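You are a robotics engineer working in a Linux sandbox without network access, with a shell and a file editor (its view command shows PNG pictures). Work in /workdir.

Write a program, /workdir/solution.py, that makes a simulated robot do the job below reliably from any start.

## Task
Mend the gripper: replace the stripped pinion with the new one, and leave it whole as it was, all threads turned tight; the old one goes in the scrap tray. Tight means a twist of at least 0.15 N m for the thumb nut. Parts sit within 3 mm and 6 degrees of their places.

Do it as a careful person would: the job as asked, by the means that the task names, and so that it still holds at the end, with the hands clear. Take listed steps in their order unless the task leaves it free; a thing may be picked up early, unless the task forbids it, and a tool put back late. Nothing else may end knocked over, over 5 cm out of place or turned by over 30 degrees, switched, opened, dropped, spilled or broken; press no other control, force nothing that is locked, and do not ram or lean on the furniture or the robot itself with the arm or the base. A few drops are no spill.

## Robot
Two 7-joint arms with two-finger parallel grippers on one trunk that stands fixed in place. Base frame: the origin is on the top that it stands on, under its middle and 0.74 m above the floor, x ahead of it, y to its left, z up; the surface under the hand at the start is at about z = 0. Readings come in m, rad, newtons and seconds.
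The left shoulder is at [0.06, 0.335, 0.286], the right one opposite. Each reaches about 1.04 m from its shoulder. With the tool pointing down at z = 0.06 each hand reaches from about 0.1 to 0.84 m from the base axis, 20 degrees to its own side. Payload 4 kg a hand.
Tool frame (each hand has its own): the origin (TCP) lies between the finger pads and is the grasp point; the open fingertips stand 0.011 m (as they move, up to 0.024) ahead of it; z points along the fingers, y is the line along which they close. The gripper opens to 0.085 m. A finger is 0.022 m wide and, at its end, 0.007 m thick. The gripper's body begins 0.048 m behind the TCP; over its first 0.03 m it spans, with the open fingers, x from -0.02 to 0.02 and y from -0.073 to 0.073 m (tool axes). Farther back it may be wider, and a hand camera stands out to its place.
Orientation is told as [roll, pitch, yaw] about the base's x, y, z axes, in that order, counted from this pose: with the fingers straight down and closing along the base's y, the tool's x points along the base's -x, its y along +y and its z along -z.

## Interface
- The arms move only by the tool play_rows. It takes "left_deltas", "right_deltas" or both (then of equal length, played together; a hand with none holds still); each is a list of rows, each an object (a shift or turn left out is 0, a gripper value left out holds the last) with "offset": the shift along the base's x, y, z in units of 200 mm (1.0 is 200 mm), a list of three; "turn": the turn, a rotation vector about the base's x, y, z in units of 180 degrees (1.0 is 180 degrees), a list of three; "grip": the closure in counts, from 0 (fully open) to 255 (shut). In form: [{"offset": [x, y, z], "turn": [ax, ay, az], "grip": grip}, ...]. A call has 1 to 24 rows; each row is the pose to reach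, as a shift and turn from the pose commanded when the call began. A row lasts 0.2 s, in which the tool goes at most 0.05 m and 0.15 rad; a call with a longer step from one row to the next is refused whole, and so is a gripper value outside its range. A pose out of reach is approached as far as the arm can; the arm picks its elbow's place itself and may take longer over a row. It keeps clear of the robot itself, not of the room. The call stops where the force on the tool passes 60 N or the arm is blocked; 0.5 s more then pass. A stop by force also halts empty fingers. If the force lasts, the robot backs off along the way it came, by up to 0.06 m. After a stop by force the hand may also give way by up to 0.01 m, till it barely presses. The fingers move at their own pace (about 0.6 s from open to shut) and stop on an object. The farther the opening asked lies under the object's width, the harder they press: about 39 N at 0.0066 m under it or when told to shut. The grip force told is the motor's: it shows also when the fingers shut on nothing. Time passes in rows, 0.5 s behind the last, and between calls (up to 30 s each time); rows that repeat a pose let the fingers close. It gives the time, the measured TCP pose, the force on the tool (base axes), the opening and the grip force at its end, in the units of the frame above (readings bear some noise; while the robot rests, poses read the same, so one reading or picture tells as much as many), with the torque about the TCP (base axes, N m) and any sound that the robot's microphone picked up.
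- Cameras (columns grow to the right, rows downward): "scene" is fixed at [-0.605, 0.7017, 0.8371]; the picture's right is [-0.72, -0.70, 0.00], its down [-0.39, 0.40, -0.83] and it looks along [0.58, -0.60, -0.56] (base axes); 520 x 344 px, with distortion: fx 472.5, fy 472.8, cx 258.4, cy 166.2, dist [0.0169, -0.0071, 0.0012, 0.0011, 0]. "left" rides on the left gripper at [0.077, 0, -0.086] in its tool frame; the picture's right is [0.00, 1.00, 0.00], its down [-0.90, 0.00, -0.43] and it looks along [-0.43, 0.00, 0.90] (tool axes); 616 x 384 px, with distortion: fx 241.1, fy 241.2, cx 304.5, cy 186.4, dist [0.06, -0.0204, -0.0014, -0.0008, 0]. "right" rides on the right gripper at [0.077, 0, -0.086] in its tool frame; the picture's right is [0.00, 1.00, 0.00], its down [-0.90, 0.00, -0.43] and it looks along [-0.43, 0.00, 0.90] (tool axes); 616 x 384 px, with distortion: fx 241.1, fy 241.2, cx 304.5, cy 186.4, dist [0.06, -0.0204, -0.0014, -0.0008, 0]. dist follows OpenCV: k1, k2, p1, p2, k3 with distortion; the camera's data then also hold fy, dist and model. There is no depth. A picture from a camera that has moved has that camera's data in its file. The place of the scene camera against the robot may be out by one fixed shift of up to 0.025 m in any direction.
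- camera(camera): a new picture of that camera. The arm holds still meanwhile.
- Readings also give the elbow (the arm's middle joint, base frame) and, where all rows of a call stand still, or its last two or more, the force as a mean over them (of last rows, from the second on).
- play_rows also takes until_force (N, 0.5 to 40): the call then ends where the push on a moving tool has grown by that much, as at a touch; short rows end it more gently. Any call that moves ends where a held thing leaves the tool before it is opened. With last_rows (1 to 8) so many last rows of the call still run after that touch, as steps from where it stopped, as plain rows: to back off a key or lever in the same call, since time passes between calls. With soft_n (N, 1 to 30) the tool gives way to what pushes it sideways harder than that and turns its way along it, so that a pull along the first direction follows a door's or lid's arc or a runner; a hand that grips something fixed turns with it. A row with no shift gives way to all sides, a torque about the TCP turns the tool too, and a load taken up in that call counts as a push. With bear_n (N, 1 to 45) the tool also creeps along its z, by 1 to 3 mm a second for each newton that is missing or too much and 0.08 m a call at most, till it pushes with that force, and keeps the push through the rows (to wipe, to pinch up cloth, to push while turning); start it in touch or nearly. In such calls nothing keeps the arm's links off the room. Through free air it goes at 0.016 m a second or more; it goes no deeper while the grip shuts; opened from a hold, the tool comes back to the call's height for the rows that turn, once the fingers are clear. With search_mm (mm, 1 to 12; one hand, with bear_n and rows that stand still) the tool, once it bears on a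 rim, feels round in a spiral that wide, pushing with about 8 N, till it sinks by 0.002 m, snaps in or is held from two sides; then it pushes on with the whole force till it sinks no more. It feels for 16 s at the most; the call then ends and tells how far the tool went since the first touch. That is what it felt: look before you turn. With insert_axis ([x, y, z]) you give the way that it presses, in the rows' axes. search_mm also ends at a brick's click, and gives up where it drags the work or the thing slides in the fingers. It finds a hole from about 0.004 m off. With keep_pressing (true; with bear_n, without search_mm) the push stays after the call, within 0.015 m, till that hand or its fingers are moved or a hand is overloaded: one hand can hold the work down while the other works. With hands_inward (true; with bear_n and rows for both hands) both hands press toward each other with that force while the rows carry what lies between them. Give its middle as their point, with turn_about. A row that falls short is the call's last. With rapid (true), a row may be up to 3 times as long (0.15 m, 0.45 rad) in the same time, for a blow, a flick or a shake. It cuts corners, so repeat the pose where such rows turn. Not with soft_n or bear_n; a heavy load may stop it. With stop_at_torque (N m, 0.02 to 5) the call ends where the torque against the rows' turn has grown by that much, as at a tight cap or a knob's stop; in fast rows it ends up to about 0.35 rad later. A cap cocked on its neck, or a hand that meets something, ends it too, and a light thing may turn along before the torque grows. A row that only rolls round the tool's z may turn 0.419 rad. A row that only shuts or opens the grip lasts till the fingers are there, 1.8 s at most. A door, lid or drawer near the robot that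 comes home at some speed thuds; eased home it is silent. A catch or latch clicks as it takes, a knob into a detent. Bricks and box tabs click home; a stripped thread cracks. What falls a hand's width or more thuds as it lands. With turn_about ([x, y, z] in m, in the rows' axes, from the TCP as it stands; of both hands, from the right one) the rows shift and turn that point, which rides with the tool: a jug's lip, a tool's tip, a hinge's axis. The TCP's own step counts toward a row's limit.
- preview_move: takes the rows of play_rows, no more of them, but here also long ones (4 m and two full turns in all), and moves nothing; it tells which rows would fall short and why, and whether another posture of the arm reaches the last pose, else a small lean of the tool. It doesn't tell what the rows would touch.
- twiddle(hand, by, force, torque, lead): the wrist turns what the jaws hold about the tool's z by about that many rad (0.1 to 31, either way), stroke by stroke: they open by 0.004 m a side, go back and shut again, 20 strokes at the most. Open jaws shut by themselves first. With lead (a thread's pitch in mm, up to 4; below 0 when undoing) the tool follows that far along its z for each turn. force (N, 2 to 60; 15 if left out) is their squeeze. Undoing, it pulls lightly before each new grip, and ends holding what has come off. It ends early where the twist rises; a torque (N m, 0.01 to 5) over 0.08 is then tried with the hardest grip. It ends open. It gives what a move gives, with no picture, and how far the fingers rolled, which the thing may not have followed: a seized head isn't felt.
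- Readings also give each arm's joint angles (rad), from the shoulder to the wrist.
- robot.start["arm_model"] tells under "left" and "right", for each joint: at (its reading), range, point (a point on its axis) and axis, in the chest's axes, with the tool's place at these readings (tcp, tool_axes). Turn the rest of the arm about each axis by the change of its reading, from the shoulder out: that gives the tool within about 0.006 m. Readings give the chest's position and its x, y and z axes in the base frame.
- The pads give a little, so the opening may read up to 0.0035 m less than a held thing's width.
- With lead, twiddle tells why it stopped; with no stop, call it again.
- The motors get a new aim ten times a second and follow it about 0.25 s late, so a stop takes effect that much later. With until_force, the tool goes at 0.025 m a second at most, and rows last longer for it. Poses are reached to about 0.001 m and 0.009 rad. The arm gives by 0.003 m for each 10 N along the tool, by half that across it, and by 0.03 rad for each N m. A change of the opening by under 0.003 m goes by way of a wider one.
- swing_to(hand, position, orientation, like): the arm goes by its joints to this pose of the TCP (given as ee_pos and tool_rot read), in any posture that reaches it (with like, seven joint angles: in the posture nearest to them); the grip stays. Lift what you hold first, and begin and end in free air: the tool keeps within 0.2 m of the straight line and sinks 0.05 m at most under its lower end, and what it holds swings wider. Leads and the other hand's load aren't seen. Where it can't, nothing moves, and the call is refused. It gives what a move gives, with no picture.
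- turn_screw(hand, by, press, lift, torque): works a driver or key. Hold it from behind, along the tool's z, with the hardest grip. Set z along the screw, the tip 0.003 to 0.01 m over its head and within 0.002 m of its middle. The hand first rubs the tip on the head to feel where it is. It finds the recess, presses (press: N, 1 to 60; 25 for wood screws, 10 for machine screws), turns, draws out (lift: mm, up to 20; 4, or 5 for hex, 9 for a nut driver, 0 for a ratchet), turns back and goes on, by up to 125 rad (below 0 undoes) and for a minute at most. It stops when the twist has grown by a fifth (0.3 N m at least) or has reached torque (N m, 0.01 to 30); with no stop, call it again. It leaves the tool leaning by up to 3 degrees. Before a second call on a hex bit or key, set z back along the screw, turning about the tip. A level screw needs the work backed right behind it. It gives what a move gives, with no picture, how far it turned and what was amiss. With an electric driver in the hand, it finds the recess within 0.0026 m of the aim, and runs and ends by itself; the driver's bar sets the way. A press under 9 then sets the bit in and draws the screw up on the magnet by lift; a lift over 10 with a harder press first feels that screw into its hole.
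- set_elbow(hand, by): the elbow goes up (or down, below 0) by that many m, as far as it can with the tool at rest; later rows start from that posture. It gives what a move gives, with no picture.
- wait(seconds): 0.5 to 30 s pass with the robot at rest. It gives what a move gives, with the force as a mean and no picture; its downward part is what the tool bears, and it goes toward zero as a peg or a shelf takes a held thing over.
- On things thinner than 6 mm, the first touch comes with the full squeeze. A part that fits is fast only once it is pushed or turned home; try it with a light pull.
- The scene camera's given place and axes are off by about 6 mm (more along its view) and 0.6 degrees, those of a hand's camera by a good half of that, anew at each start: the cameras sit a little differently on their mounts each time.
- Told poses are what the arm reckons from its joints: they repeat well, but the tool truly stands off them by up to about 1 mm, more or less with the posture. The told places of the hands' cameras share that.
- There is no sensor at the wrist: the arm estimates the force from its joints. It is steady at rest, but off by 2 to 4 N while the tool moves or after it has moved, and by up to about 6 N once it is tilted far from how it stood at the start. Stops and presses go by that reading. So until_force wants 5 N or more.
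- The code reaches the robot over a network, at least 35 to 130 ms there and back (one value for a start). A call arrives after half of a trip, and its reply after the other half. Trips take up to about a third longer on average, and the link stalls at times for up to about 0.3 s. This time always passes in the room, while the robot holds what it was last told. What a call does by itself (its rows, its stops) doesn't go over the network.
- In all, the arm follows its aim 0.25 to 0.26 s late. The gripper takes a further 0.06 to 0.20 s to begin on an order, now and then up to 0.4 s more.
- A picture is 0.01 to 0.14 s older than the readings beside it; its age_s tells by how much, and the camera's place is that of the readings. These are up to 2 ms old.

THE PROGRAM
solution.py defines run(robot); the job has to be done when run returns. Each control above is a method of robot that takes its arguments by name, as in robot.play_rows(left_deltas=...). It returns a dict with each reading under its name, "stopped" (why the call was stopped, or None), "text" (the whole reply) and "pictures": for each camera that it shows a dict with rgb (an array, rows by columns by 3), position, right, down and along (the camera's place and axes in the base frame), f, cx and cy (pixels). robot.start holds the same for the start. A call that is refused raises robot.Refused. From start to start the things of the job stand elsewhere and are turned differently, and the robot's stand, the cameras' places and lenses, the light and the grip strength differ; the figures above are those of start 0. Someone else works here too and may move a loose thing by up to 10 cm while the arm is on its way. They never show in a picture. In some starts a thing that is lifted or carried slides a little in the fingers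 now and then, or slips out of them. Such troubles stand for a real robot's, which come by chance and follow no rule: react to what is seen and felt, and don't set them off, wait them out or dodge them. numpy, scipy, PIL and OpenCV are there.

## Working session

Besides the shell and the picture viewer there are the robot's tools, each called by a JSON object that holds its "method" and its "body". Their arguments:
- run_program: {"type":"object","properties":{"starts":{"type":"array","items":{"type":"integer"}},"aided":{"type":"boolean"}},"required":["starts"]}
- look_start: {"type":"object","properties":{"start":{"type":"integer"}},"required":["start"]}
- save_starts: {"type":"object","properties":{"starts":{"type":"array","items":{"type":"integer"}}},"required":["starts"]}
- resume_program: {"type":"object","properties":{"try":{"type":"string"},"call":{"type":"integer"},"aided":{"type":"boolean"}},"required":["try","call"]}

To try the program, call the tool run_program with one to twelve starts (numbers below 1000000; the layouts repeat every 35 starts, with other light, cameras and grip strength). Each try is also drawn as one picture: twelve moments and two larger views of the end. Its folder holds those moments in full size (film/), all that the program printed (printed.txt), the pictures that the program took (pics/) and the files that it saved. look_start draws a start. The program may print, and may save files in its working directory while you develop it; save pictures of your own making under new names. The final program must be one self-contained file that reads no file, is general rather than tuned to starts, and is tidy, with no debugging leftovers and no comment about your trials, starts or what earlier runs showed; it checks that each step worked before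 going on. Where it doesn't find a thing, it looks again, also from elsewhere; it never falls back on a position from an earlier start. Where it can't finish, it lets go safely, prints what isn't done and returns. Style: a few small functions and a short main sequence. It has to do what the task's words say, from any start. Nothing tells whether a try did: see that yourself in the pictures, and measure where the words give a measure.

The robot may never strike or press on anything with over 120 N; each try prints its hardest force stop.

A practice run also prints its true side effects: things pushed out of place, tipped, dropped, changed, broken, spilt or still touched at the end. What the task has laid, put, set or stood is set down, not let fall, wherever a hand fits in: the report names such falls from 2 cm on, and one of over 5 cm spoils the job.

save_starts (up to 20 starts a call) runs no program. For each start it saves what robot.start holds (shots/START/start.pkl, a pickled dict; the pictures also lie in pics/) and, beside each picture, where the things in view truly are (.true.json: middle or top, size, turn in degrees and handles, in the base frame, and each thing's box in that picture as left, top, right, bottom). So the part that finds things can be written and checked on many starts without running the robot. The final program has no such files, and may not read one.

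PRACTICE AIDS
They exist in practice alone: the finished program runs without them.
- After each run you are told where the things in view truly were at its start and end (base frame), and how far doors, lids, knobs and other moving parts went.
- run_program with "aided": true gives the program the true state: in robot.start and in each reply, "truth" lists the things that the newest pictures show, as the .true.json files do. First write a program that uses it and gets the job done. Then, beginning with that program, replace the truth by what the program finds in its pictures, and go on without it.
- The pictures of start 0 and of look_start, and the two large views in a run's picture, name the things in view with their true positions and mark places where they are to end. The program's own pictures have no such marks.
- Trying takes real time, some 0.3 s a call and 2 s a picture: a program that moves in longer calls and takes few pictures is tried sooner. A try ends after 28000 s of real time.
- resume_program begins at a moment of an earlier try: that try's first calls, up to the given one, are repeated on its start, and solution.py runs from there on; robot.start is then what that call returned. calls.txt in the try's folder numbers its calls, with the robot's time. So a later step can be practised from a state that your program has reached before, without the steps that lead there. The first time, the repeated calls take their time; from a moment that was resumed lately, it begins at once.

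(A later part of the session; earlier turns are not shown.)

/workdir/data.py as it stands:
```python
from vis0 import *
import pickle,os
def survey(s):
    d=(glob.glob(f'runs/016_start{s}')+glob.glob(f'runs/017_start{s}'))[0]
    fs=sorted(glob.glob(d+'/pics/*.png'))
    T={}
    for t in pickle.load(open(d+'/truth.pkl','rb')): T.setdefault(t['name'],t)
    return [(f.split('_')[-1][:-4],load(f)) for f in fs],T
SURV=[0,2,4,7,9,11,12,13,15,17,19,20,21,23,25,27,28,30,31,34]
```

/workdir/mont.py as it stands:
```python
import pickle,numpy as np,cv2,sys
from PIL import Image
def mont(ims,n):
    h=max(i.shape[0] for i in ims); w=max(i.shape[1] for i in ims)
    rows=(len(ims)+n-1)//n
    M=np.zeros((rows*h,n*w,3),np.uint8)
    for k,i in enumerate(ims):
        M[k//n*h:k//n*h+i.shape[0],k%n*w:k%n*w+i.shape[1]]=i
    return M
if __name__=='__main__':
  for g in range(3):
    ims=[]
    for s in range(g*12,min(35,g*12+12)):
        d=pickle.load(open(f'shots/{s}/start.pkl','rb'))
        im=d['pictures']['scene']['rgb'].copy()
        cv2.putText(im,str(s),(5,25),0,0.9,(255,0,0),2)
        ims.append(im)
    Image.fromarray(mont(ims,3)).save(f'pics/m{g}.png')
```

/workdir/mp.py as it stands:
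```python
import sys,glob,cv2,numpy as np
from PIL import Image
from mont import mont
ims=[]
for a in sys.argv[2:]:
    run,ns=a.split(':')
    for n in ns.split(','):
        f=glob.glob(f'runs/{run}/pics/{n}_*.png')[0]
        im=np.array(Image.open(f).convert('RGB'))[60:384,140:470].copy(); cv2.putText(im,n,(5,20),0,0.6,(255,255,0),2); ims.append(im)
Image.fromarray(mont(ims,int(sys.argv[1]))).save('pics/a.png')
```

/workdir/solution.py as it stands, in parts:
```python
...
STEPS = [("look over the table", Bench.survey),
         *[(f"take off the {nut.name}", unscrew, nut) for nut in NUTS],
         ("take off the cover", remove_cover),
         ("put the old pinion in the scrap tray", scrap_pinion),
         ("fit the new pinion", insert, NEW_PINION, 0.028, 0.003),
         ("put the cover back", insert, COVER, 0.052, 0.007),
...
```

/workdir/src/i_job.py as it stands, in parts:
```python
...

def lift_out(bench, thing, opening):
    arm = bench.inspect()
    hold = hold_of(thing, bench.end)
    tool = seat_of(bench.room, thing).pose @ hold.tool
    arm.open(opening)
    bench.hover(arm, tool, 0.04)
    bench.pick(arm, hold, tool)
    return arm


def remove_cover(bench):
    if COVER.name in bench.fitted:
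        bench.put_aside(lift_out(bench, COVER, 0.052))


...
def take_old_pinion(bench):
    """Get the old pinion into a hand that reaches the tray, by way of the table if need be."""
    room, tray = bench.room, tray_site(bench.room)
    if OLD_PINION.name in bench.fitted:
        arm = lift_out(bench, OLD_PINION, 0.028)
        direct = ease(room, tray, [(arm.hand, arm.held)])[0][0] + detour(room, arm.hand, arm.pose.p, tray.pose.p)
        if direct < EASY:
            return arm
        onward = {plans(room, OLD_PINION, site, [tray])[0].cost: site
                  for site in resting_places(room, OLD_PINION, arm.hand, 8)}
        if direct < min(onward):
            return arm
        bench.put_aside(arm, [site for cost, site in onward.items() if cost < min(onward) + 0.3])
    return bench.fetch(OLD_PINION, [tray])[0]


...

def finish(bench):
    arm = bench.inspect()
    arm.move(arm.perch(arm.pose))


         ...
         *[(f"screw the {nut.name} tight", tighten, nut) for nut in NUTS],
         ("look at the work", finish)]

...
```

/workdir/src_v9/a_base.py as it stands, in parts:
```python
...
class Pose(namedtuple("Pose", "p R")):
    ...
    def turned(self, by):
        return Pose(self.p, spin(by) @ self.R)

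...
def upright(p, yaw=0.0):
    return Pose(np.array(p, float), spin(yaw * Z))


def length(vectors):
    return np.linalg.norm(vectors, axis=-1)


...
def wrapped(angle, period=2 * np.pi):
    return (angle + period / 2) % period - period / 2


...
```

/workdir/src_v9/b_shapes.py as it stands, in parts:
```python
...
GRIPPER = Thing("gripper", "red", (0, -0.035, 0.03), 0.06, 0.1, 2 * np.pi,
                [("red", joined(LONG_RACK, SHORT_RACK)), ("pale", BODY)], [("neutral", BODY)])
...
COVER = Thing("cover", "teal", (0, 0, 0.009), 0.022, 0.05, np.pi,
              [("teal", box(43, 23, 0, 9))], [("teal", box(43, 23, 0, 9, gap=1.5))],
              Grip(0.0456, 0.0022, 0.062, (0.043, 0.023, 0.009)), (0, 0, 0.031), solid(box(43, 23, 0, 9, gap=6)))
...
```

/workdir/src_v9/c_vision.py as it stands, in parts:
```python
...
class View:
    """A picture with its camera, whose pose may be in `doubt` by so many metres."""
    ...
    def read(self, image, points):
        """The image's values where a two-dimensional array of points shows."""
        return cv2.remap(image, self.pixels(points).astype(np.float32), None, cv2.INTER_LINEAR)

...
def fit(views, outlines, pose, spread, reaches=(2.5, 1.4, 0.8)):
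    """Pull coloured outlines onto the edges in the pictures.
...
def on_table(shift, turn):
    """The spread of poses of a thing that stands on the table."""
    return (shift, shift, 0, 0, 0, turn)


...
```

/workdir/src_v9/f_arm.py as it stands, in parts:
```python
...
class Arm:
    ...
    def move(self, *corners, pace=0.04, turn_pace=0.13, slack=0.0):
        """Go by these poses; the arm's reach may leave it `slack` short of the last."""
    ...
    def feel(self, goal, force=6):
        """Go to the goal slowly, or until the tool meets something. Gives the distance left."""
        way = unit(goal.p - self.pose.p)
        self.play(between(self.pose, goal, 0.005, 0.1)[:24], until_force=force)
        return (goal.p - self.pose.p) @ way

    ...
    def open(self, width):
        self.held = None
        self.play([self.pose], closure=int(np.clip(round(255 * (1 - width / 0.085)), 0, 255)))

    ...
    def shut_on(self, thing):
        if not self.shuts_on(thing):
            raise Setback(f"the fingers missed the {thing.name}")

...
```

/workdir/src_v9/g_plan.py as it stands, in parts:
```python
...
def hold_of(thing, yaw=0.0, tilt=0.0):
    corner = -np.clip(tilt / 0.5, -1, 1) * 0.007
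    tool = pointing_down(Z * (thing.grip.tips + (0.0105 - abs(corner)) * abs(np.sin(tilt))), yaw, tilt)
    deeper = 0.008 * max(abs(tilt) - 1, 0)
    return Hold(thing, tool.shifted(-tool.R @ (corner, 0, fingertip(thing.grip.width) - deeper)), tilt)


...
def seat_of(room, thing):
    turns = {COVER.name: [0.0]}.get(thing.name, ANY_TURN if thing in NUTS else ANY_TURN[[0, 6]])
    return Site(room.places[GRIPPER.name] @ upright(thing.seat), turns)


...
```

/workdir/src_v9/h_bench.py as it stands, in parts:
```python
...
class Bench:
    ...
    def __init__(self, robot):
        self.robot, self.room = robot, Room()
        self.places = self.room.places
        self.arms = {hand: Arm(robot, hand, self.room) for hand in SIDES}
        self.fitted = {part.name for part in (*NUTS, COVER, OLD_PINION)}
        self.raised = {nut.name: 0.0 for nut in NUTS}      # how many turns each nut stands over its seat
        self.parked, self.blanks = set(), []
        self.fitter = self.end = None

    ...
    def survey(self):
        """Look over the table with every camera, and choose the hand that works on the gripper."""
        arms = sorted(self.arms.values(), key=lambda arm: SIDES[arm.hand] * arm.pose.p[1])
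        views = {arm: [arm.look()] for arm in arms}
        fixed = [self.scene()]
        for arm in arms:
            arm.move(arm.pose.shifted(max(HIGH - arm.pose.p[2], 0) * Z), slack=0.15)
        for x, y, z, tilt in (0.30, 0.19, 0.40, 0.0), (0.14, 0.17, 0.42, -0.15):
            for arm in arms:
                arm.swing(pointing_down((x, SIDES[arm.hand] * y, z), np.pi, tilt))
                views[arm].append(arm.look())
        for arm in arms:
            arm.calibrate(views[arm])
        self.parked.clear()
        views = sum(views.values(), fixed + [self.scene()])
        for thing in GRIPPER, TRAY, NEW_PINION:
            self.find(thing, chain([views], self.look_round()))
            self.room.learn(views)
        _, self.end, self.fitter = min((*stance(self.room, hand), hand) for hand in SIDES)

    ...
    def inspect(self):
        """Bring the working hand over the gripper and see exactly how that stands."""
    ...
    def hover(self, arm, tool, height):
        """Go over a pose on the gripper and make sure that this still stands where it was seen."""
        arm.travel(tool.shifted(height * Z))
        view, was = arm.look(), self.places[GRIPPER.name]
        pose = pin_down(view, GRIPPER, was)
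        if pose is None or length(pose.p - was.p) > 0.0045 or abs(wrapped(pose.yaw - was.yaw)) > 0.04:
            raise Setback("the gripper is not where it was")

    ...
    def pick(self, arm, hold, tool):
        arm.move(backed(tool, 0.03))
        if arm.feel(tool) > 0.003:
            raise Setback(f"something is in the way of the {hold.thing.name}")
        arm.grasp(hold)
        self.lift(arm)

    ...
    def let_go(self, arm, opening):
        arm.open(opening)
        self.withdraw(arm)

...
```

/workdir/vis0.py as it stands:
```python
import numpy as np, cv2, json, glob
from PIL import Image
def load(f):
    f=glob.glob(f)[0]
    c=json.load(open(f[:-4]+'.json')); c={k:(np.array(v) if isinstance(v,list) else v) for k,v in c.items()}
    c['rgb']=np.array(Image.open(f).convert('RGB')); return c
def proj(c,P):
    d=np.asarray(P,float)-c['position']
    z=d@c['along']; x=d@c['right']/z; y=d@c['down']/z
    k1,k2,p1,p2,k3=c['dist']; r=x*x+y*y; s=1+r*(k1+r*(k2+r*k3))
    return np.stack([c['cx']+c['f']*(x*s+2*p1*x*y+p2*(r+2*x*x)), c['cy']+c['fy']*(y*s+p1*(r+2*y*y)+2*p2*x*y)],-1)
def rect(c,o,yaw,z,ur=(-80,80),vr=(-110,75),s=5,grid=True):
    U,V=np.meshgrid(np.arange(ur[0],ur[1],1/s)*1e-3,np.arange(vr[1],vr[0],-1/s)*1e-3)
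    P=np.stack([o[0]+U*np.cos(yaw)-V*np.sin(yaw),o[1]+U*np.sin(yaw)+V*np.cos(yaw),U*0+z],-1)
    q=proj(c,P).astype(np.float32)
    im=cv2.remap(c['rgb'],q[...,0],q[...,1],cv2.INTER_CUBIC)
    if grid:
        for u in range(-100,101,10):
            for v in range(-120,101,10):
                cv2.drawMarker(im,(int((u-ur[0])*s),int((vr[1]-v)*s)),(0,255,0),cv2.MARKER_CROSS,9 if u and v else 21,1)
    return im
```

```bash
cd /workdir && ls runs/055_start1052/pics | grep png | tr '\n' ' '; echo; ls runs/055_start1057/pics | grep png | tr '\n' ' '; cat > yaws.py <<'EOF'
from pre import *
import sys,os
# gripper yaw through a try, from its pictures
d=sys.argv[1]; pose=upright([float(sys.argv[2]),float(sys.argv[3]),0],np.radians(float(sys.argv[4])))
for f in sorted(glob.glob(f'runs/{d}/pics/*.png')):
    if 'scene' in f or 'true' in f: continue
    j=json.load(open(f[:-4]+'.json')); j['rgb']=np.array(Image.open(f).convert('RGB'))
    v=View(j); v.open[300:]=0
    if length(v.camera.p-pose.p)>0.26: continue
    p,s=fit([v],GRIPPER.rough,pose,on_table(0.012,0.3))
    if s>0.6: pose=p; print(os.path.basename(f)[:3],f'{np.degrees(p.yaw):.0f}',end='; ')
EOF
python3 yaws.py 055_start1057 0.169 0.149 76
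```

```text
000_left.png 000_right.png 000_scene.png 001_right.png 002_left.png 003_scene.png 008_right.png 011_left.png 013_right.png 016_left.png 017_scene.png 025_left.png 029_left.png 049_left.png 052_left.png 057_left.png 157_left.png 168_left.png 172_left.png 189_left.png 192_left.png 197_left.png 286_left.png 297_left.png 301_left.png 314_left.png 319_left.png 326_left.png 333_left.png 336_left.png 340_left.png 343_left.png 357_left.png 359_left.png 366_left.png 377_left.png 381_left.png 383_left.png 390_left.png 398_left.png 402_left.png 404_left.png 412_left.png 491_left.png 495_left.png 525_left.png 529_left.png 531_left.png 536_left.png 540_left.png 542_left.png 550_left.png 628_left.png 632_left.png 662_left.png 
000_left.png 000_right.png 000_scene.png 001_right.png 002_left.png 003_scene.png 008_right.png 011_left.png 013_right.png 016_left.png 017_scene.png 027_right.png 031_right.png 051_right.png 054_right.png 059_right.png 159_right.png 170_right.png 174_right.png 191_right.png 194_right.png 198_right.png 288_right.png 298_right.png 302_right.png 316_right.png 320_right.png 327_right.png 334_right.png 338_right.png 347_left.png 349_left.png 370_right.png 373_right.png 380_right.png 388_right.png 392_right.png 394_right.png 401_right.png 410_right.png 414_right.png 416_right.png 423_right.png 502_right.png 506_right.png 536_right.png 540_right.png 542_right.png 549_right.png 628_right.png 632_right.png 662_right.png 027 76; 031 77; 051 77; 054 77; 059 77; 159 81; 170 81; 174 81; 191 81; 194 81; 198 81; 288 94; 298 94; 302 94; 316 94; 320 94; 338 94; 380 94; 388 94; 410 94; 414 93; 416 93; 502 91; 506 91; 536 91; 628 91; 632 91; 662 92; 
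```

View /workdir/runs/055_start1052/film.png

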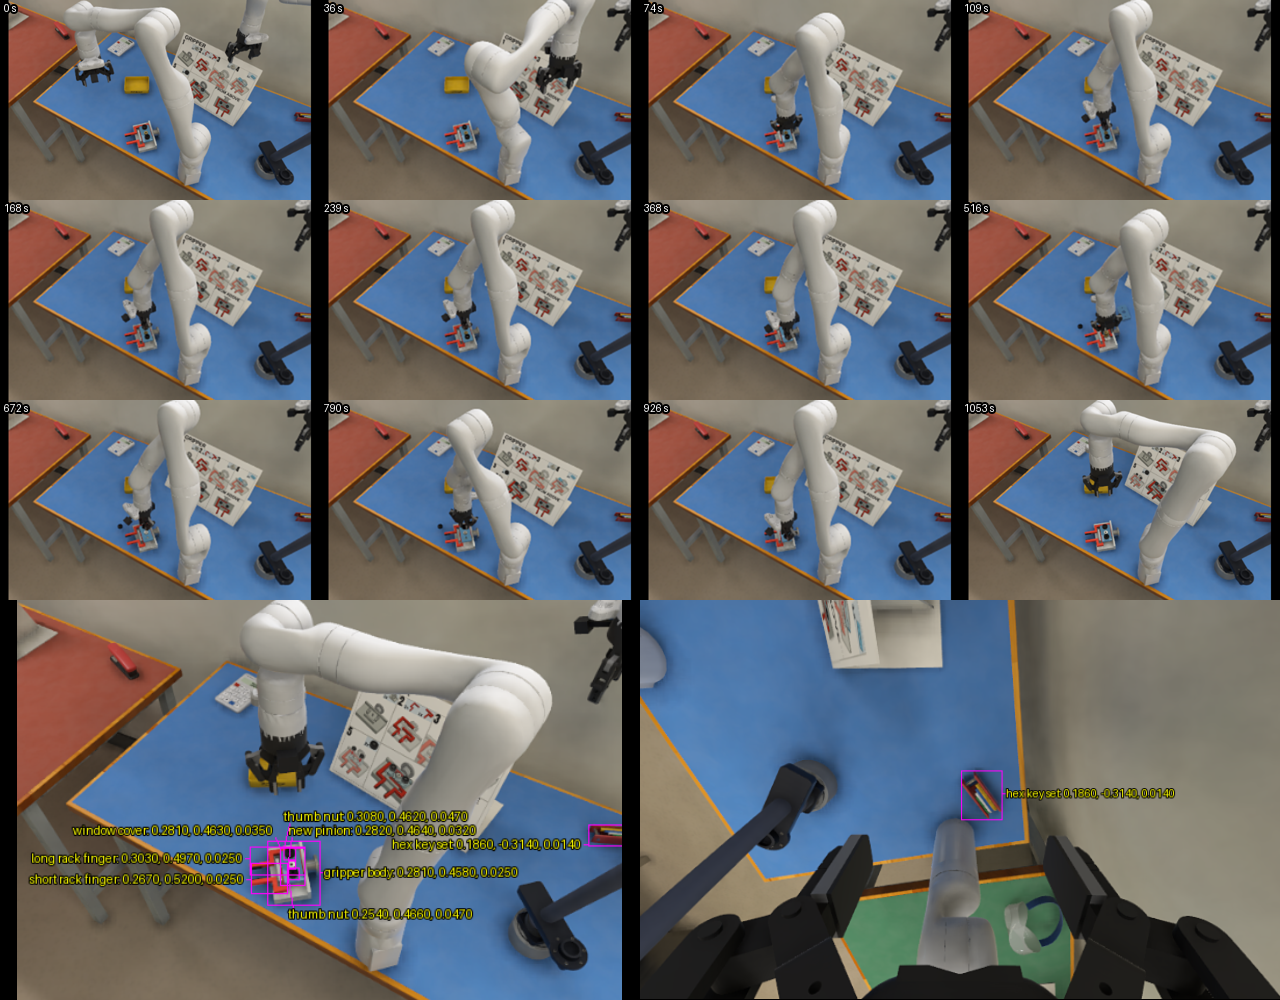

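```bash
cd /workdir && python3 mp.py 4 055_start1052:359,366 055_start1057:198,288; cat > x11.py <<'EOF'

_s2 = stroke
def stroke(arm, nut, tool, angle):
    _s2(arm, nut, tool, angle); arm.robot.camera(camera='scene'); arm.robot.camera(camera=arm.hand)
del STEPS[3:]
EOF
cat src/[a-z]_*.py x11.py > solution.py
```

```text
(no output)
```

View /workdir/pics/a.png

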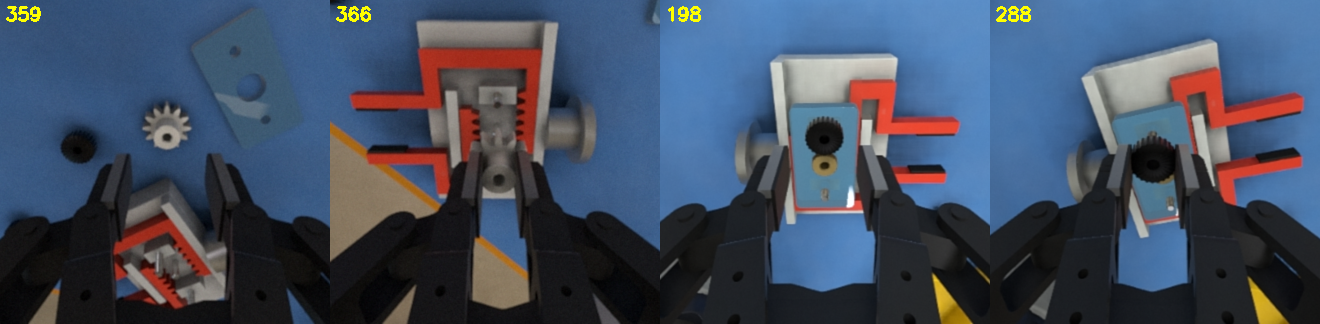

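{"method": "run_program", "body": {"starts": [1057], "aided": true}}

```text
start 1057: the program ran to its end; ended at 503 s after 318 calls; force stops 0; side effects: none; picture: runs/056_start1057/film.png
truly, at the start (base frame, m): gripper body middle [0.163, 0.151, 0.025], turned 76.0 degrees; short rack finger middle [0.227, 0.155, 0.025], turned 76.0 degrees; long rack finger middle [0.198, 0.122, 0.025], turned 76.0 degrees; new pinion middle [0.174, 0.506, 0.012], turned 147.0 degrees; window cover middle [0.169, 0.149, 0.036], turned 76.0 degrees; thumb nut middle [0.163, 0.123, 0.047], turned 76.0 degrees; thumb nut middle [0.176, 0.176, 0.047], turned 76.0 degrees; stripped pinion middle [0.169, 0.149, 0.032], turned 76.0 degrees; scrap tray top [0.243, -0.083, 0.004], turned 61.0 degrees; scrap tray middle [0.243, -0.083, 0.015], turned 61.0 degrees
truly, at the end (base frame, m): gripper body middle [0.161, 0.151, 0.025], turned 80.0 degrees; short rack finger middle [0.225, 0.158, 0.025], turned 79.0 degrees; long rack finger middle [0.199, 0.124, 0.025], turned 80.0 degrees; new pinion middle [0.174, 0.506, 0.012], turned 147.0 degrees; window cover middle [0.168, 0.149, 0.036], turned 80.0 degrees; thumb nut middle [0.268, 0.044, 0.007], turned -56.0 degrees; thumb nut middle [0.236, 0.268, 0.007], turned -49.0 degrees; stripped pinion middle [0.168, 0.149, 0.032], turned 80.0 degrees; scrap tray top [0.243, -0.083, 0.004], turned 61.0 degrees; scrap tray middle [0.243, -0.083, 0.015], turned 61.0 degrees; leaflet middle [-0.146, 0.273, 0.133], turned 91.0 degrees
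The gripper is mended.
t 503.1 cpu 20
```

```bash
cd /workdir && cp final_v9.py solution.py; python3 mp.py 4 055_start1052:333,336,340,343; sed -n '/take off the second/,$p' runs/056_start1057/log.txt | grep -E "pic right|w0.02[0-9]+ g[1-9]" | sed -E "s/(short|long|window|new|scrap|stripped)[^]]*\] y-?[0-9]+//g; s/q \[.*//; s/ +/ /g" | cut -c1-170 | head -64
```

```text
 #171 pic right gripper [0.161, 0.151, 0.025] y79 thumb nu[0.268, 0.044, 0.007] y-56 thumb nu[0.173, 0.176, 0.047] y79 
 #175 pic right gripper [0.161, 0.151, 0.025] y79 thumb nu[0.268, 0.044, 0.007] y-56 thumb nu[0.173, 0.176, 0.047] y79 
 #179 t284.9 play_ r p[0.173, 0.176, 0.0697] r[-0.002, -0.002, -2.323] w0.0241 g40 F[0.1, -0.4, 0.7] Mz-0.08 
 #180 t290.0 play_ r {'bear_n': np.float64(12.880000000000003)} p[0.1728, 0.1763, 0.0695] r[0.002, 0.002, -1.224] w0.0241 g41 F[-1.2, -5.1, 14.3] Mz0.04 
 #185 t295.4 play_ r p[0.1723, 0.1757, 0.0699] r[-0.003, 0.002, -1.768] w0.0241 g41 F[-3.1, -0.3, 1.9] Mz-0.05 
 #186 t300.8 play_ r p[0.1733, 0.1759, 0.0698] r[-0.003, 0.002, -1.271] w0.0241 g41 F[-0.4, -0.4, 1.1] Mz-0.14 
 #189 pic right gripper [0.162, 0.151, 0.025] y79 thumb nu[0.268, 0.044, 0.007] y-56 thumb nu[0.173, 0.176, 0.047] y170 
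 #193 pic right gripper [0.162, 0.151, 0.025] y79 thumb nu[0.268, 0.044, 0.007] y-56 thumb nu[0.173, 0.176, 0.047] y170 
 #196 pic right gripper [0.162, 0.151, 0.025] y79 thumb nu[0.268, 0.044, 0.007] y-56 thumb nu[0.173, 0.176, 0.047] y170 
 #200 pic right gripper [0.162, 0.151, 0.025] y79 thumb nu[0.268, 0.044, 0.007] y-56 thumb nu[0.173, 0.176, 0.047] y170 
 #204 t314.5 play_ r p[0.1725, 0.1761, 0.0701] r[0.002, -0.002, 2.695] w0.023 g41 F[0.5, -0.3, 0.4] Mz-0.13 
 #205 t319.9 play_ r p[0.1727, 0.1756, 0.0703] r[0.0, -0.002, -2.023] w0.023 g41 F[0.5, -1.9, 0.8] Mz0.02 
 #208 pic right gripper [0.161, 0.151, 0.025] y79 thumb nu[0.268, 0.044, 0.007] y-56 thumb nu[0.173, 0.176, 0.047] y-100 
 #211 t325.3 play_ r p[0.1728, 0.176, 0.07] r[0.0, 0.007, 2.688] w0.023 g41 F[-2.2, -0.7, 1.6] Mz0.0 
 #212 t330.6 play_ r p[0.1728, 0.176, 0.0705] r[0.003, 0.0, -0.831] w0.023 g40 F[-0.4, -0.6, 0.6] Mz0.1 
 #215 pic right gripper [0.161, 0.151, 0.025] y79 thumb nu[0.268, 0.044, 0.007] y-56 thumb nu[0.173, 0.176, 0.048] y58 
 #218 t337.4 play_ r p[0.1726, 0.1761, 0.0703] r[0.002, 0.0, 2.691] w0.0238 g41 F[0.1, -0.3, 0.9] Mz0.0 
 #219 t342.8 play_ r p[0.173, 0.1761, 0.0703] r[-0.005, -0.004, -0.835] w0.0238 g41 F[0.0, -0.8, 0.7] Mz0.02 
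 #222 pic right gripper [0.161, 0.151, 0.025] y79 thumb nu[0.268, 0.044, 0.007] y-56 thumb nu[0.173, 0.176, 0.048] y-144 
 #225 t349.1 play_ r p[0.1723, 0.1762, 0.0702] r[0.002, -0.002, 2.692] w0.0241 g41 F[-0.5, 0.8, 0.7] Mz0.1 
 #226 t354.5 play_ r p[0.1724, 0.1759, 0.0708] r[0.004, 0.002, -0.836] w0.0241 g41 F[0.8, 1.6, 0.0] Mz-0.04 
 #229 pic right gripper [0.162, 0.15, 0.025] y80 thumb nu[0.268, 0.044, 0.007] y-56 thumb nu[0.172, 0.176, 0.049] y14 
 #232 t360.9 play_ r p[0.1725, 0.1758, 0.072] r[-0.002, 0.002, 2.69] w0.0238 g41 F[-1.2, -2.3, 2.7] Mz-0.01 
 #233 t366.2 play_ r p[0.1722, 0.176, 0.0726] r[0.0, 0.0, -0.834] w0.0238 g41 F[-2.2, -2.7, 1.8] Mz-0.16 
 #236 pic right gripper [0.162, 0.151, 0.025] y80 thumb nu[0.268, 0.044, 0.007] y-56 thumb nu[0.173, 0.176, 0.049] y173 
 #239 t373.2 play_ r p[0.1724, 0.1761, 0.0723] r[-0.002, -0.002, 2.691] w0.0238 g41 F[-0.6, -2.7, 3.0] Mz-0.13 
 #240 t378.6 play_ r p[0.1722, 0.1763, 0.0727] r[0.002, 0.0, -0.831] w0.023 g40 F[-0.8, -0.8, 2.7] Mz-0.11 
 #243 pic right gripper [0.162, 0.151, 0.025] y80 thumb nu[0.268, 0.044, 0.007] y-56 thumb nu[0.173, 0.176, 0.05] y-30 
 #246 t385.4 play_ r p[0.1724, 0.1759, 0.0725] r[0.004, 0.002, 2.684] w0.0241 g41 F[-1.7, -1.6, 1.0] Mz0.02 
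 #247 t390.7 play_ r p[0.1719, 0.1762, 0.073] r[-0.002, 0.007, -0.833] w0.0241 g41 F[-2.3, 1.3, 4.0] Mz0.04 
 #250 pic right gripper [0.161, 0.15, 0.025] y80 thumb nu[0.268, 0.044, 0.007] y-56 thumb nu[0.172, 0.176, 0.05] y128 
 #253 t397.1 play_ r p[0.1729, 0.1756, 0.0724] r[0.002, 0.0, 2.689] w0.0241 g41 F[0.6, -0.3, 1.0] Mz-0.06 
 #254 t402.5 play_ r p[0.1726, 0.176, 0.0729] r[-0.002, 0.002, -0.832] w0.0241 g41 F[-0.3, 0.1, 0.4] Mz-0.06 
 #257 pic right gripper [0.162, 0.15, 0.025] y80 thumb nu[0.268, 0.044, 0.007] y-56 thumb nu[0.173, 0.176, 0.051] y-74 
 #260 t409.4 play_ r p[0.1729, 0.1757, 0.0727] r[0.003, 0.002, 2.688] w0.023 g41 F[0.0, -1.5, 1.5] Mz0.1 
 #261 t414.8 play_ r p[0.1731, 0.1755, 0.0732] r[0.005, -0.005, -0.834] w0.023 g41 F[-0.2, -2.6, 0.8] Mz-0.13 
 #264 pic right gripper [0.162, 0.151, 0.025] y79 thumb nu[0.268, 0.044, 0.007] y-56 thumb nu[0.173, 0.176, 0.051] y85 
 #267 t421.4 play_ r p[0.1728, 0.176, 0.0734] r[0.002, -0.002, 2.688] w0.0238 g41 F[-0.5, -0.1, -0.2] Mz-0.06 
 #268 t426.7 play_ r p[0.1723, 0.176, 0.074] r[-0.005, 0.004, -0.831] w0.0238 g41 F[0.1, 0.6, 0.0] Mz0.07 
 #271 pic right gripper [0.161, 0.151, 0.025] y80 thumb nu[0.268, 0.044, 0.007] y-56 thumb nu[0.172, 0.176, 0.051] y-117 
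 #274 t433.1 play_ r p[0.173, 0.1758, 0.0733] r[-0.005, 0.0, 2.693] w0.0241 g40 F[0.1, 0.7, 0.2] Mz0.07 
 #275 t438.5 play_ r p[0.1723, 0.1761, 0.0743] r[-0.004, 0.0, -0.836] w0.0241 g40 F[-0.6, 0.9, 1.3] Mz0.06 
 #278 pic right gripper [0.162, 0.15, 0.025] y79 thumb nu[0.268, 0.044, 0.007] y-56 thumb nu[0.173, 0.175, 0.052] y40 
 #281 t445.3 play_ r p[0.1725, 0.1758, 0.0742] r[0.004, 0.0, 2.691] w0.0238 g40 F[-0.9, -0.7, 2.4] Mz0.16 
 #282 t450.7 play_ r p[0.1731, 0.1756, 0.0746] r[-0.003, 0.0, -0.831] w0.0238 g40 F[-0.4, -1.3, 2.1] Mz0.09 
 #285 pic right gripper [0.162, 0.151, 0.025] y80 thumb nu[0.268, 0.044, 0.007] y-56 thumb nu[0.173, 0.176, 0.052] y-161 
 #288 t457.3 play_ r p[0.1731, 0.1762, 0.0749] r[0.0, 0.0, 2.688] w0.023 g40 F[-0.3, -0.1, 0.1] Mz-0.02 
 #289 t462.7 play_ r p[0.1724, 0.1764, 0.0755] r[0.002, 0.0, -0.832] w0.023 g40 F[0.1, 0.0, 0.1] Mz0.04 
 #292 pic right gripper [0.162, 0.151, 0.025] y80 thumb nu[0.268, 0.044, 0.007] y-56 thumb nu[0.173, 0.176, 0.053] y-3 
 #295 t469.8 play_ r p[0.173, 0.1761, 0.0746] r[0.0, -0.004, 2.684] w0.0238 g41 F[0.5, 1.9, 1.2] Mz-0.1 
 #296 t475.2 play_ r p[0.173, 0.1763, 0.0751] r[0.002, 0.003, -0.836] w0.0238 g41 F[-0.4, -0.4, 0.5] Mz-0.13 
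 #299 pic right gripper [0.162, 0.151, 0.025] y80 thumb nu[0.268, 0.044, 0.007] y-56 thumb nu[0.173, 0.176, 0.053] y155 
 #302 t482.0 play_ r p[0.1722, 0.1759, 0.0758] r[0.002, 0.004, 2.688] w0.0241 g41 F[0.3, 0.2, 1.7] Mz-0.02 
 #303 t487.4 play_ r p[0.1726, 0.1763, 0.0761] r[-0.002, 0.0, -0.831] w0.0241 g41 F[-0.8, -0.8, 1.3] Mz-0.13 
 #306 pic right gripper [0.161, 0.151, 0.025] y80 thumb nu[0.268, 0.044, 0.007] y-56 thumb nu[0.173, 0.176, 0.053] y-48 
 #309 t491.9 play_ r p[0.1724, 0.1762, 0.0754] r[-0.001, 0.002, -1.77] w0.0238 g41 F[-0.7, -0.1, 0.1] Mz0.07 
 #310 t493.1 play_ r p[0.1733, 0.1758, 0.0873] r[-0.001, 0.004, -1.77] w0.0238 g41 F[-0.4, -1.1, -1.1] Mz-0.11 
 #311 pic right gripper [0.161, 0.151, 0.025] y80 thumb nu[0.268, 0.044, 0.007] y-56 thumb nu[0.173, 0.175, 0.065] y-49 
 #312 t494.4 play_ r p[0.1729, 0.1755, 0.089] r[-0.001, 0.002, -1.77] w0.0238 g41 F[-0.6, -0.1, -1.2] Mz-0.23 
 #314 t497.8 play_ r p[0.2359, 0.2679, 0.089] r[-0.001, 0.002, -1.77] w0.0238 g41 F[0.0, -1.3, 0.2] Mz0.07 
 #315 t498.6 play_ r p[0.2364, 0.2677, 0.0592] r[-0.001, -0.002, -1.778] w0.0238 g40 F[0.2, -0.4, 0.5] Mz0.05 
 #316 t500.8 play_ r {'until_force': 6} p[0.2357, 0.2676, 0.0293] r[-0.001, -0.004, -1.778] w0.0238 g41 F[-0.4, 0.4, 2.1] Mz-0.05 
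```

View /workdir/pics/a.png

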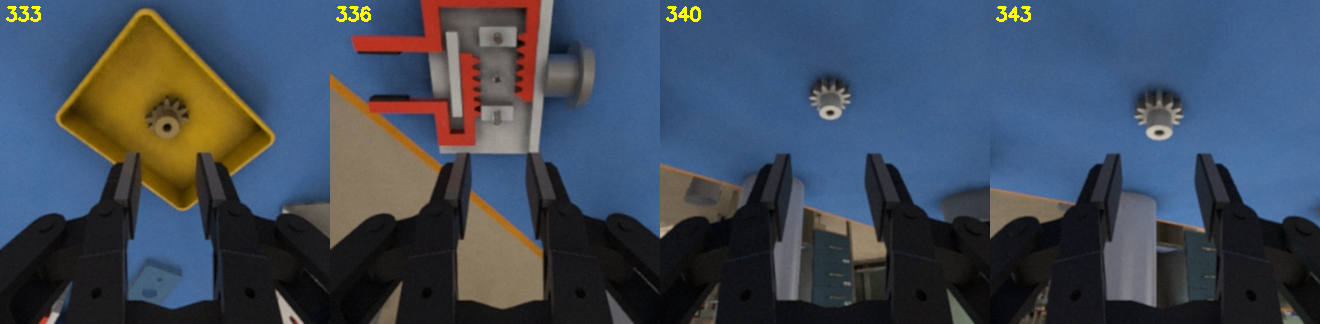

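```bash
cd /workdir && sed -n 198,232p runs/055_start1057/calls.txt | tr '\n' ';'; cat > solution.py <<'EOF'
def run(robot):
    s = robot.start
    print({k: s[k] for k in ('right_ee_pos', 'right_tool_rot', 'right_contact_force', 'right_gripper_width')})
EOF
```

```text
198 383.3 s play_rows;199 384.1 s play_rows;200 385.3 s play_rows;201 390.6 s play_rows;202 392.1 s play_rows;203 395.7 s play_rows;204 396.4 s play_rows;205 397.6 s play_rows;206 403.0 s play_rows;207 403.9 s play_rows;208 407.5 s play_rows;209 408.3 s play_rows;210 409.4 s play_rows;211 414.8 s play_rows;212 416.1 s play_rows;213 419.7 s play_rows;214 420.5 s play_rows;215 421.5 s play_rows;216 426.8 s play_rows;217 427.8 s play_rows;218 431.3 s play_rows;219 432.1 s play_rows;220 433.1 s play_rows;221 438.4 s play_rows;222 439.9 s play_rows;223 443.5 s play_rows;224 444.2 s play_rows;225 445.2 s play_rows;226 450.6 s play_rows;227 451.8 s play_rows;228 455.3 s play_rows;229 456.2 s play_rows;230 457.4 s play_rows;231 462.7 s play_rows;232 464.2 s play_rows;
```

{"method": "resume_program", "body": {"try": "055_start1057", "call": 216, "aided": true}}

```text
start 1057: the program ran to its end; ended at 427 s after 0 calls; force stops 0; side effects: gr nut1 is still touched; picture: runs/057_start1057/film.png
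truly, at the start (base frame, m): gripper body middle [0.163, 0.151, 0.025], turned 76.0 degrees; short rack finger middle [0.227, 0.155, 0.025], turned 76.0 degrees; long rack finger middle [0.198, 0.122, 0.025], turned 76.0 degrees; new pinion middle [0.174, 0.506, 0.012], turned 147.0 degrees; window cover middle [0.169, 0.149, 0.036], turned 76.0 degrees; thumb nut middle [0.163, 0.123, 0.047], turned 76.0 degrees; thumb nut middle [0.176, 0.176, 0.047], turned 76.0 degrees; stripped pinion middle [0.169, 0.149, 0.032], turned 76.0 degrees; scrap tray top [0.243, -0.083, 0.004], turned 61.0 degrees; scrap tray middle [0.243, -0.083, 0.015], turned 61.0 degrees
truly, at the end (base frame, m): gripper body middle [0.164, 0.15, 0.025], turned 88.0 degrees; short rack finger middle [0.225, 0.167, 0.025], turned 88.0 degrees; long rack finger middle [0.205, 0.129, 0.025], turned 89.0 degrees; new pinion middle [0.174, 0.506, 0.012], turned 147.0 degrees; window cover middle [0.17, 0.15, 0.036], turned 89.0 degrees; thumb nut middle [0.268, 0.045, 0.007], turned -51.0 degrees; thumb nut middle [0.171, 0.176, 0.052], turned -117.0 degrees; stripped pinion middle [0.17, 0.149, 0.032], turned 88.0 degrees; scrap tray top [0.243, -0.083, 0.004], turned 61.0 degrees; scrap tray middle [0.243, -0.083, 0.015], turned 61.0 degrees; leaflet middle [-0.146, 0.273, 0.133], turned 91.0 degrees
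{'right_ee_pos': [0.17, 0.1774, 0.0742], 'right_tool_rot': [0.004, 0.007, -0.832], 'right_contact_force': [-2.4, 1.5, 0.4], 'right_gripper_width': 0.0238}
```

```bash
cd /workdir && python3 - <<'EOF'
s=open('src/i_job.py').read()
s=s.replace('''def lift_out(bench, thing, opening):
    arm = bench.inspect()
    hold = hold_of(thing, bench.end)
    tool = seat_of(bench.room, thing).pose @ hold.tool
    arm.open(opening)
    bench.hover(arm, tool, 0.04)
    bench.pick(arm, hold, tool)
    return arm
''','''COVER_OPENING, HUB_OPENING = 0.052, 0.028


def reach_for(bench, thing, opening):
    """Bring the open hand over a part in the gripper. Gives the arm, the hold and the pose to grip in."""
    arm = bench.inspect()
    hold = hold_of(thing, bench.end)
    tool = seat_of(bench.room, thing).pose @ hold.tool
    arm.open(opening)
    bench.hover(arm, tool, 0.04)
    return arm, hold, tool


def lift_out(bench, thing, opening):
    arm, hold, tool = reach_for(bench, thing, opening)
    bench.pick(arm, hold, tool)
    return arm
''')
s=s.replace("COVER, 0.052","COVER, COVER_OPENING").replace("PINION, 0.028","PINION, HUB_OPENING")
s=s.replace('''def finish(bench):
''','''def square_up(bench):
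    """Turn the gripper back by its cover, if the work has turned it on the table."""
    bench.inspect()
    turn = wrapped(bench.first_yaw - bench.places[GRIPPER.name].yaw)
    if abs(turn) > 0.3:
        arm, _, tool = reach_for(bench, COVER, COVER_OPENING)
        arm.feel(tool)
        arm.shut_on(COVER)
        arm.move(arm.pose.turned(turn * Z), turn_pace=0.05)
        bench.places[GRIPPER.name] = bench.places[GRIPPER.name].turned(turn * Z)
        bench.let_go(arm, COVER_OPENING)


def finish(bench):
''')
s=s.replace('''         ("look at the work", finish)]''','''         ("leave the gripper facing as it did", square_up),
         ("look at the work", finish)]''')
open('src/i_job.py','w').write(s)
s=open('src/h_bench.py').read()
s=s.replace("self.fitter = self.end = None","self.fitter = self.end = self.first_yaw = None")
s=s.replace('''        _, self.end, self.fitter = min(''','''        self.first_yaw = self.places[GRIPPER.name].yaw
        _, self.end, self.fitter = min(''')
open('src/h_bench.py','w').write(s)
EOF
diff -r src src_v9 | grep -c '^[<>]'; cat > x12.py <<'EOF'

def shift_first(bench, by):
    bench.first_yaw += by
STEPS[1:-2] = [("a", shift_first, 0.45), ("b", square_up), ("c", shift_first, -0.45)]
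EOF
cat src/[a-z]_*.py x12.py > solution.py; python3 -m pyflakes solution.py; grep -n "OPENING" src/i_job.py
```

```text
36
5:NUT_OPENING = 0.036
40:    arm.open(NUT_OPENING)
61:    arm.open(NUT_OPENING)
71:    arm.open(NUT_OPENING)
123:        arm.open(NUT_OPENING)
174:COVER_OPENING, HUB_OPENING = 0.052, 0.028
195:        bench.put_aside(lift_out(bench, COVER, COVER_OPENING))
206:        arm = lift_out(bench, OLD_PINION, HUB_OPENING)
278:        arm, _, tool = reach_for(bench, COVER, COVER_OPENING)
283:        bench.let_go(arm, COVER_OPENING)
297:         ("fit the new pinion", insert, NEW_PINION, HUB_OPENING, 0.003),
298:         ("put the cover back", insert, COVER, COVER_OPENING, 0.007),
python3.13: No module named pyflakes
```

{"method": "run_program", "body": {"starts": [1057,730,732,1055], "aided": true}}

```text
start 1057: the program ran to its end; ended at 78 s after 52 calls; force stops 0; side effects: none; picture: runs/058_start1057/film.png
truly, at the start (base frame, m): gripper body middle [0.163, 0.151, 0.025], turned 76.0 degrees; short rack finger middle [0.227, 0.155, 0.025], turned 76.0 degrees; long rack finger middle [0.198, 0.122, 0.025], turned 76.0 degrees; new pinion middle [0.174, 0.506, 0.012], turned 147.0 degrees; window cover middle [0.169, 0.149, 0.036], turned 76.0 degrees; thumb nut middle [0.163, 0.123, 0.047], turned 76.0 degrees; thumb nut middle [0.176, 0.176, 0.047], turned 76.0 degrees; stripped pinion middle [0.169, 0.149, 0.032], turned 76.0 degrees; scrap tray top [0.243, -0.083, 0.004], turned 61.0 degrees; scrap tray middle [0.243, -0.083, 0.015], turned 61.0 degrees
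truly, at the end (base frame, m): gripper body middle [0.159, 0.149, 0.025], turned 78.0 degrees; short rack finger middle [0.222, 0.155, 0.025], turned 78.0 degrees; long rack finger middle [0.195, 0.121, 0.025], turned 78.0 degrees; new pinion middle [0.174, 0.506, 0.012], turned 147.0 degrees; window cover middle [0.165, 0.147, 0.036], turned 78.0 degrees; thumb nut middle [0.159, 0.121, 0.047], turned 78.0 degrees; thumb nut middle [0.171, 0.174, 0.047], turned 78.0 degrees; stripped pinion middle [0.165, 0.147, 0.032], turned 78.0 degrees; scrap tray top [0.243, -0.083, 0.004], turned 61.0 degrees; scrap tray middle [0.243, -0.083, 0.015], turned 61.0 degrees; leaflet middle [-0.146, 0.273, 0.133], turned 91.0 degrees
The gripper is mended.
t 77.5 cpu 12

start 730: the program ran to its end; ended at 78 s after 52 calls; force stops 0; side effects: none; picture: runs/058_start730/film.png
truly, at the start (base frame, m): gripper body middle [0.046, 0.155, 0.025], turned 107.0 degrees; short rack finger middle [0.099, 0.191, 0.025], turned 107.0 degrees; long rack finger middle [0.091, 0.148, 0.025], turned 107.0 degrees; new pinion middle [-0.091, 0.082, 0.012], turned -5.0 degrees; window cover middle [0.052, 0.157, 0.036], turned 107.0 degrees; thumb nut middle [0.06, 0.131, 0.047], turned 107.0 degrees; thumb nut middle [0.044, 0.183, 0.047], turned 107.0 degrees; stripped pinion middle [0.052, 0.157, 0.032], turned 107.0 degrees; scrap tray top [0.018, -0.143, 0.004], turned 111.0 degrees
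truly, at the end (base frame, m): gripper body middle [0.045, 0.154, 0.025], turned 109.0 degrees; short rack finger middle [0.096, 0.193, 0.025], turned 109.0 degrees; long rack finger middle [0.091, 0.149, 0.025], turned 109.0 degrees; new pinion middle [-0.091, 0.082, 0.012], turned -5.0 degrees; window cover middle [0.052, 0.156, 0.036], turned 109.0 degrees; thumb nut middle [0.06, 0.131, 0.047], turned 109.0 degrees; thumb nut middle [0.043, 0.182, 0.047], turned 109.0 degrees; stripped pinion middle [0.052, 0.156, 0.032], turned 109.0 degrees; scrap tray top [0.018, -0.143, 0.004], turned 111.0 degrees
The gripper is mended.
t 77.8 cpu 13

start 732: the program ran to its end; ended at 138 s after 88 calls; force stops 0; side effects: none; picture: runs/058_start732/film.png
truly, at the start (base frame, m): gripper body middle [0.344, 0.335, 0.025], turned -119.0 degrees; short rack finger middle [0.282, 0.347, 0.025], turned -119.0 degrees; long rack finger middle [0.317, 0.372, 0.025], turned -119.0 degrees; new pinion middle [0.267, 0.208, 0.012], turned 157.0 degrees; window cover middle [0.339, 0.338, 0.036], turned -119.0 degrees; thumb nut middle [0.352, 0.362, 0.047], turned -119.0 degrees; thumb nut middle [0.326, 0.315, 0.047], turned -119.0 degrees; stripped pinion middle [0.339, 0.338, 0.032], turned -119.0 degrees; scrap tray top [0.451, 0.549, 0.004], turned -129.0 degrees; scrap tray middle [0.451, 0.549, 0.015], turned -129.0 degrees; leaflet middle [0.565, 0.184, 0.133], turned -141.0 degrees; hex key set middle [0.186, -0.314, 0.014], turned 70.0 degrees
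truly, at the end (base frame, m): gripper body middle [0.354, 0.338, 0.025], turned -94.0 degrees; short rack finger middle [0.291, 0.324, 0.025], turned -94.0 degrees; long rack finger middle [0.313, 0.361, 0.025], turned -94.0 degrees; new pinion middle [0.267, 0.208, 0.012], turned 157.0 degrees; window cover middle [0.347, 0.339, 0.036], turned -94.0 degrees; thumb nut middle [0.349, 0.366, 0.047], turned -94.0 degrees; thumb nut middle [0.345, 0.312, 0.047], turned -94.0 degrees; stripped pinion middle [0.347, 0.339, 0.032], turned -93.0 degrees; scrap tray top [0.451, 0.549, 0.004], turned -129.0 degrees; leaflet middle [0.565, 0.184, 0.133], turned -141.0 degrees; hex key set middle [0.186, -0.314, 0.014], turned 70.0 degrees; scrap tray middle [0.451, 0.549, 0.015], turned -129.0 degrees
The gripper is mended.
t 137.8 cpu 29

start 1055: the program ran to its end; ended at 76 s after 53 calls; force stops 0; side effects: none; picture: runs/058_start1055/film.png
truly, at the start (base frame, m): gripper body middle [0.177, -0.136, 0.025], turned -65.0 degrees; short rack finger middle [0.13, -0.18, 0.025], turned -65.0 degrees; long rack finger middle [0.131, -0.136, 0.025], turned -65.0 degrees; new pinion middle [0.214, 0.087, 0.012], turned 137.0 degrees; window cover middle [0.171, -0.139, 0.036], turned -65.0 degrees; thumb nut middle [0.159, -0.114, 0.047], turned -65.0 degrees; thumb nut middle [0.182, -0.163, 0.047], turned -65.0 degrees; stripped pinion middle [0.171, -0.139, 0.032], turned -65.0 degrees; scrap tray top [0.029, 0.147, 0.004], turned -118.0 degrees; hex key set middle [0.504, -0.54, 0.014], turned 115.0 degrees; leaflet middle [0.386, -0.018, 0.133], turned -91.0 degrees
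truly, at the end (base frame, m): gripper body middle [0.177, -0.134, 0.025], turned -63.0 degrees; short rack finger middle [0.131, -0.179, 0.025], turned -63.0 degrees; long rack finger middle [0.131, -0.136, 0.025], turned -63.0 degrees; new pinion middle [0.214, 0.087, 0.012], turned 137.0 degrees; window cover middle [0.171, -0.137, 0.036], turned -63.0 degrees; thumb nut middle [0.159, -0.113, 0.047], turned -63.0 degrees; thumb nut middle [0.183, -0.161, 0.047], turned -63.0 degrees; stripped pinion middle [0.171, -0.137, 0.032], turned -63.0 degrees; scrap tray top [0.029, 0.147, 0.004], turned -118.0 degrees; leaflet middle [0.386, -0.018, 0.133], turned -91.0 degrees
The gripper is mended.
t 75.7 cpu 12
```

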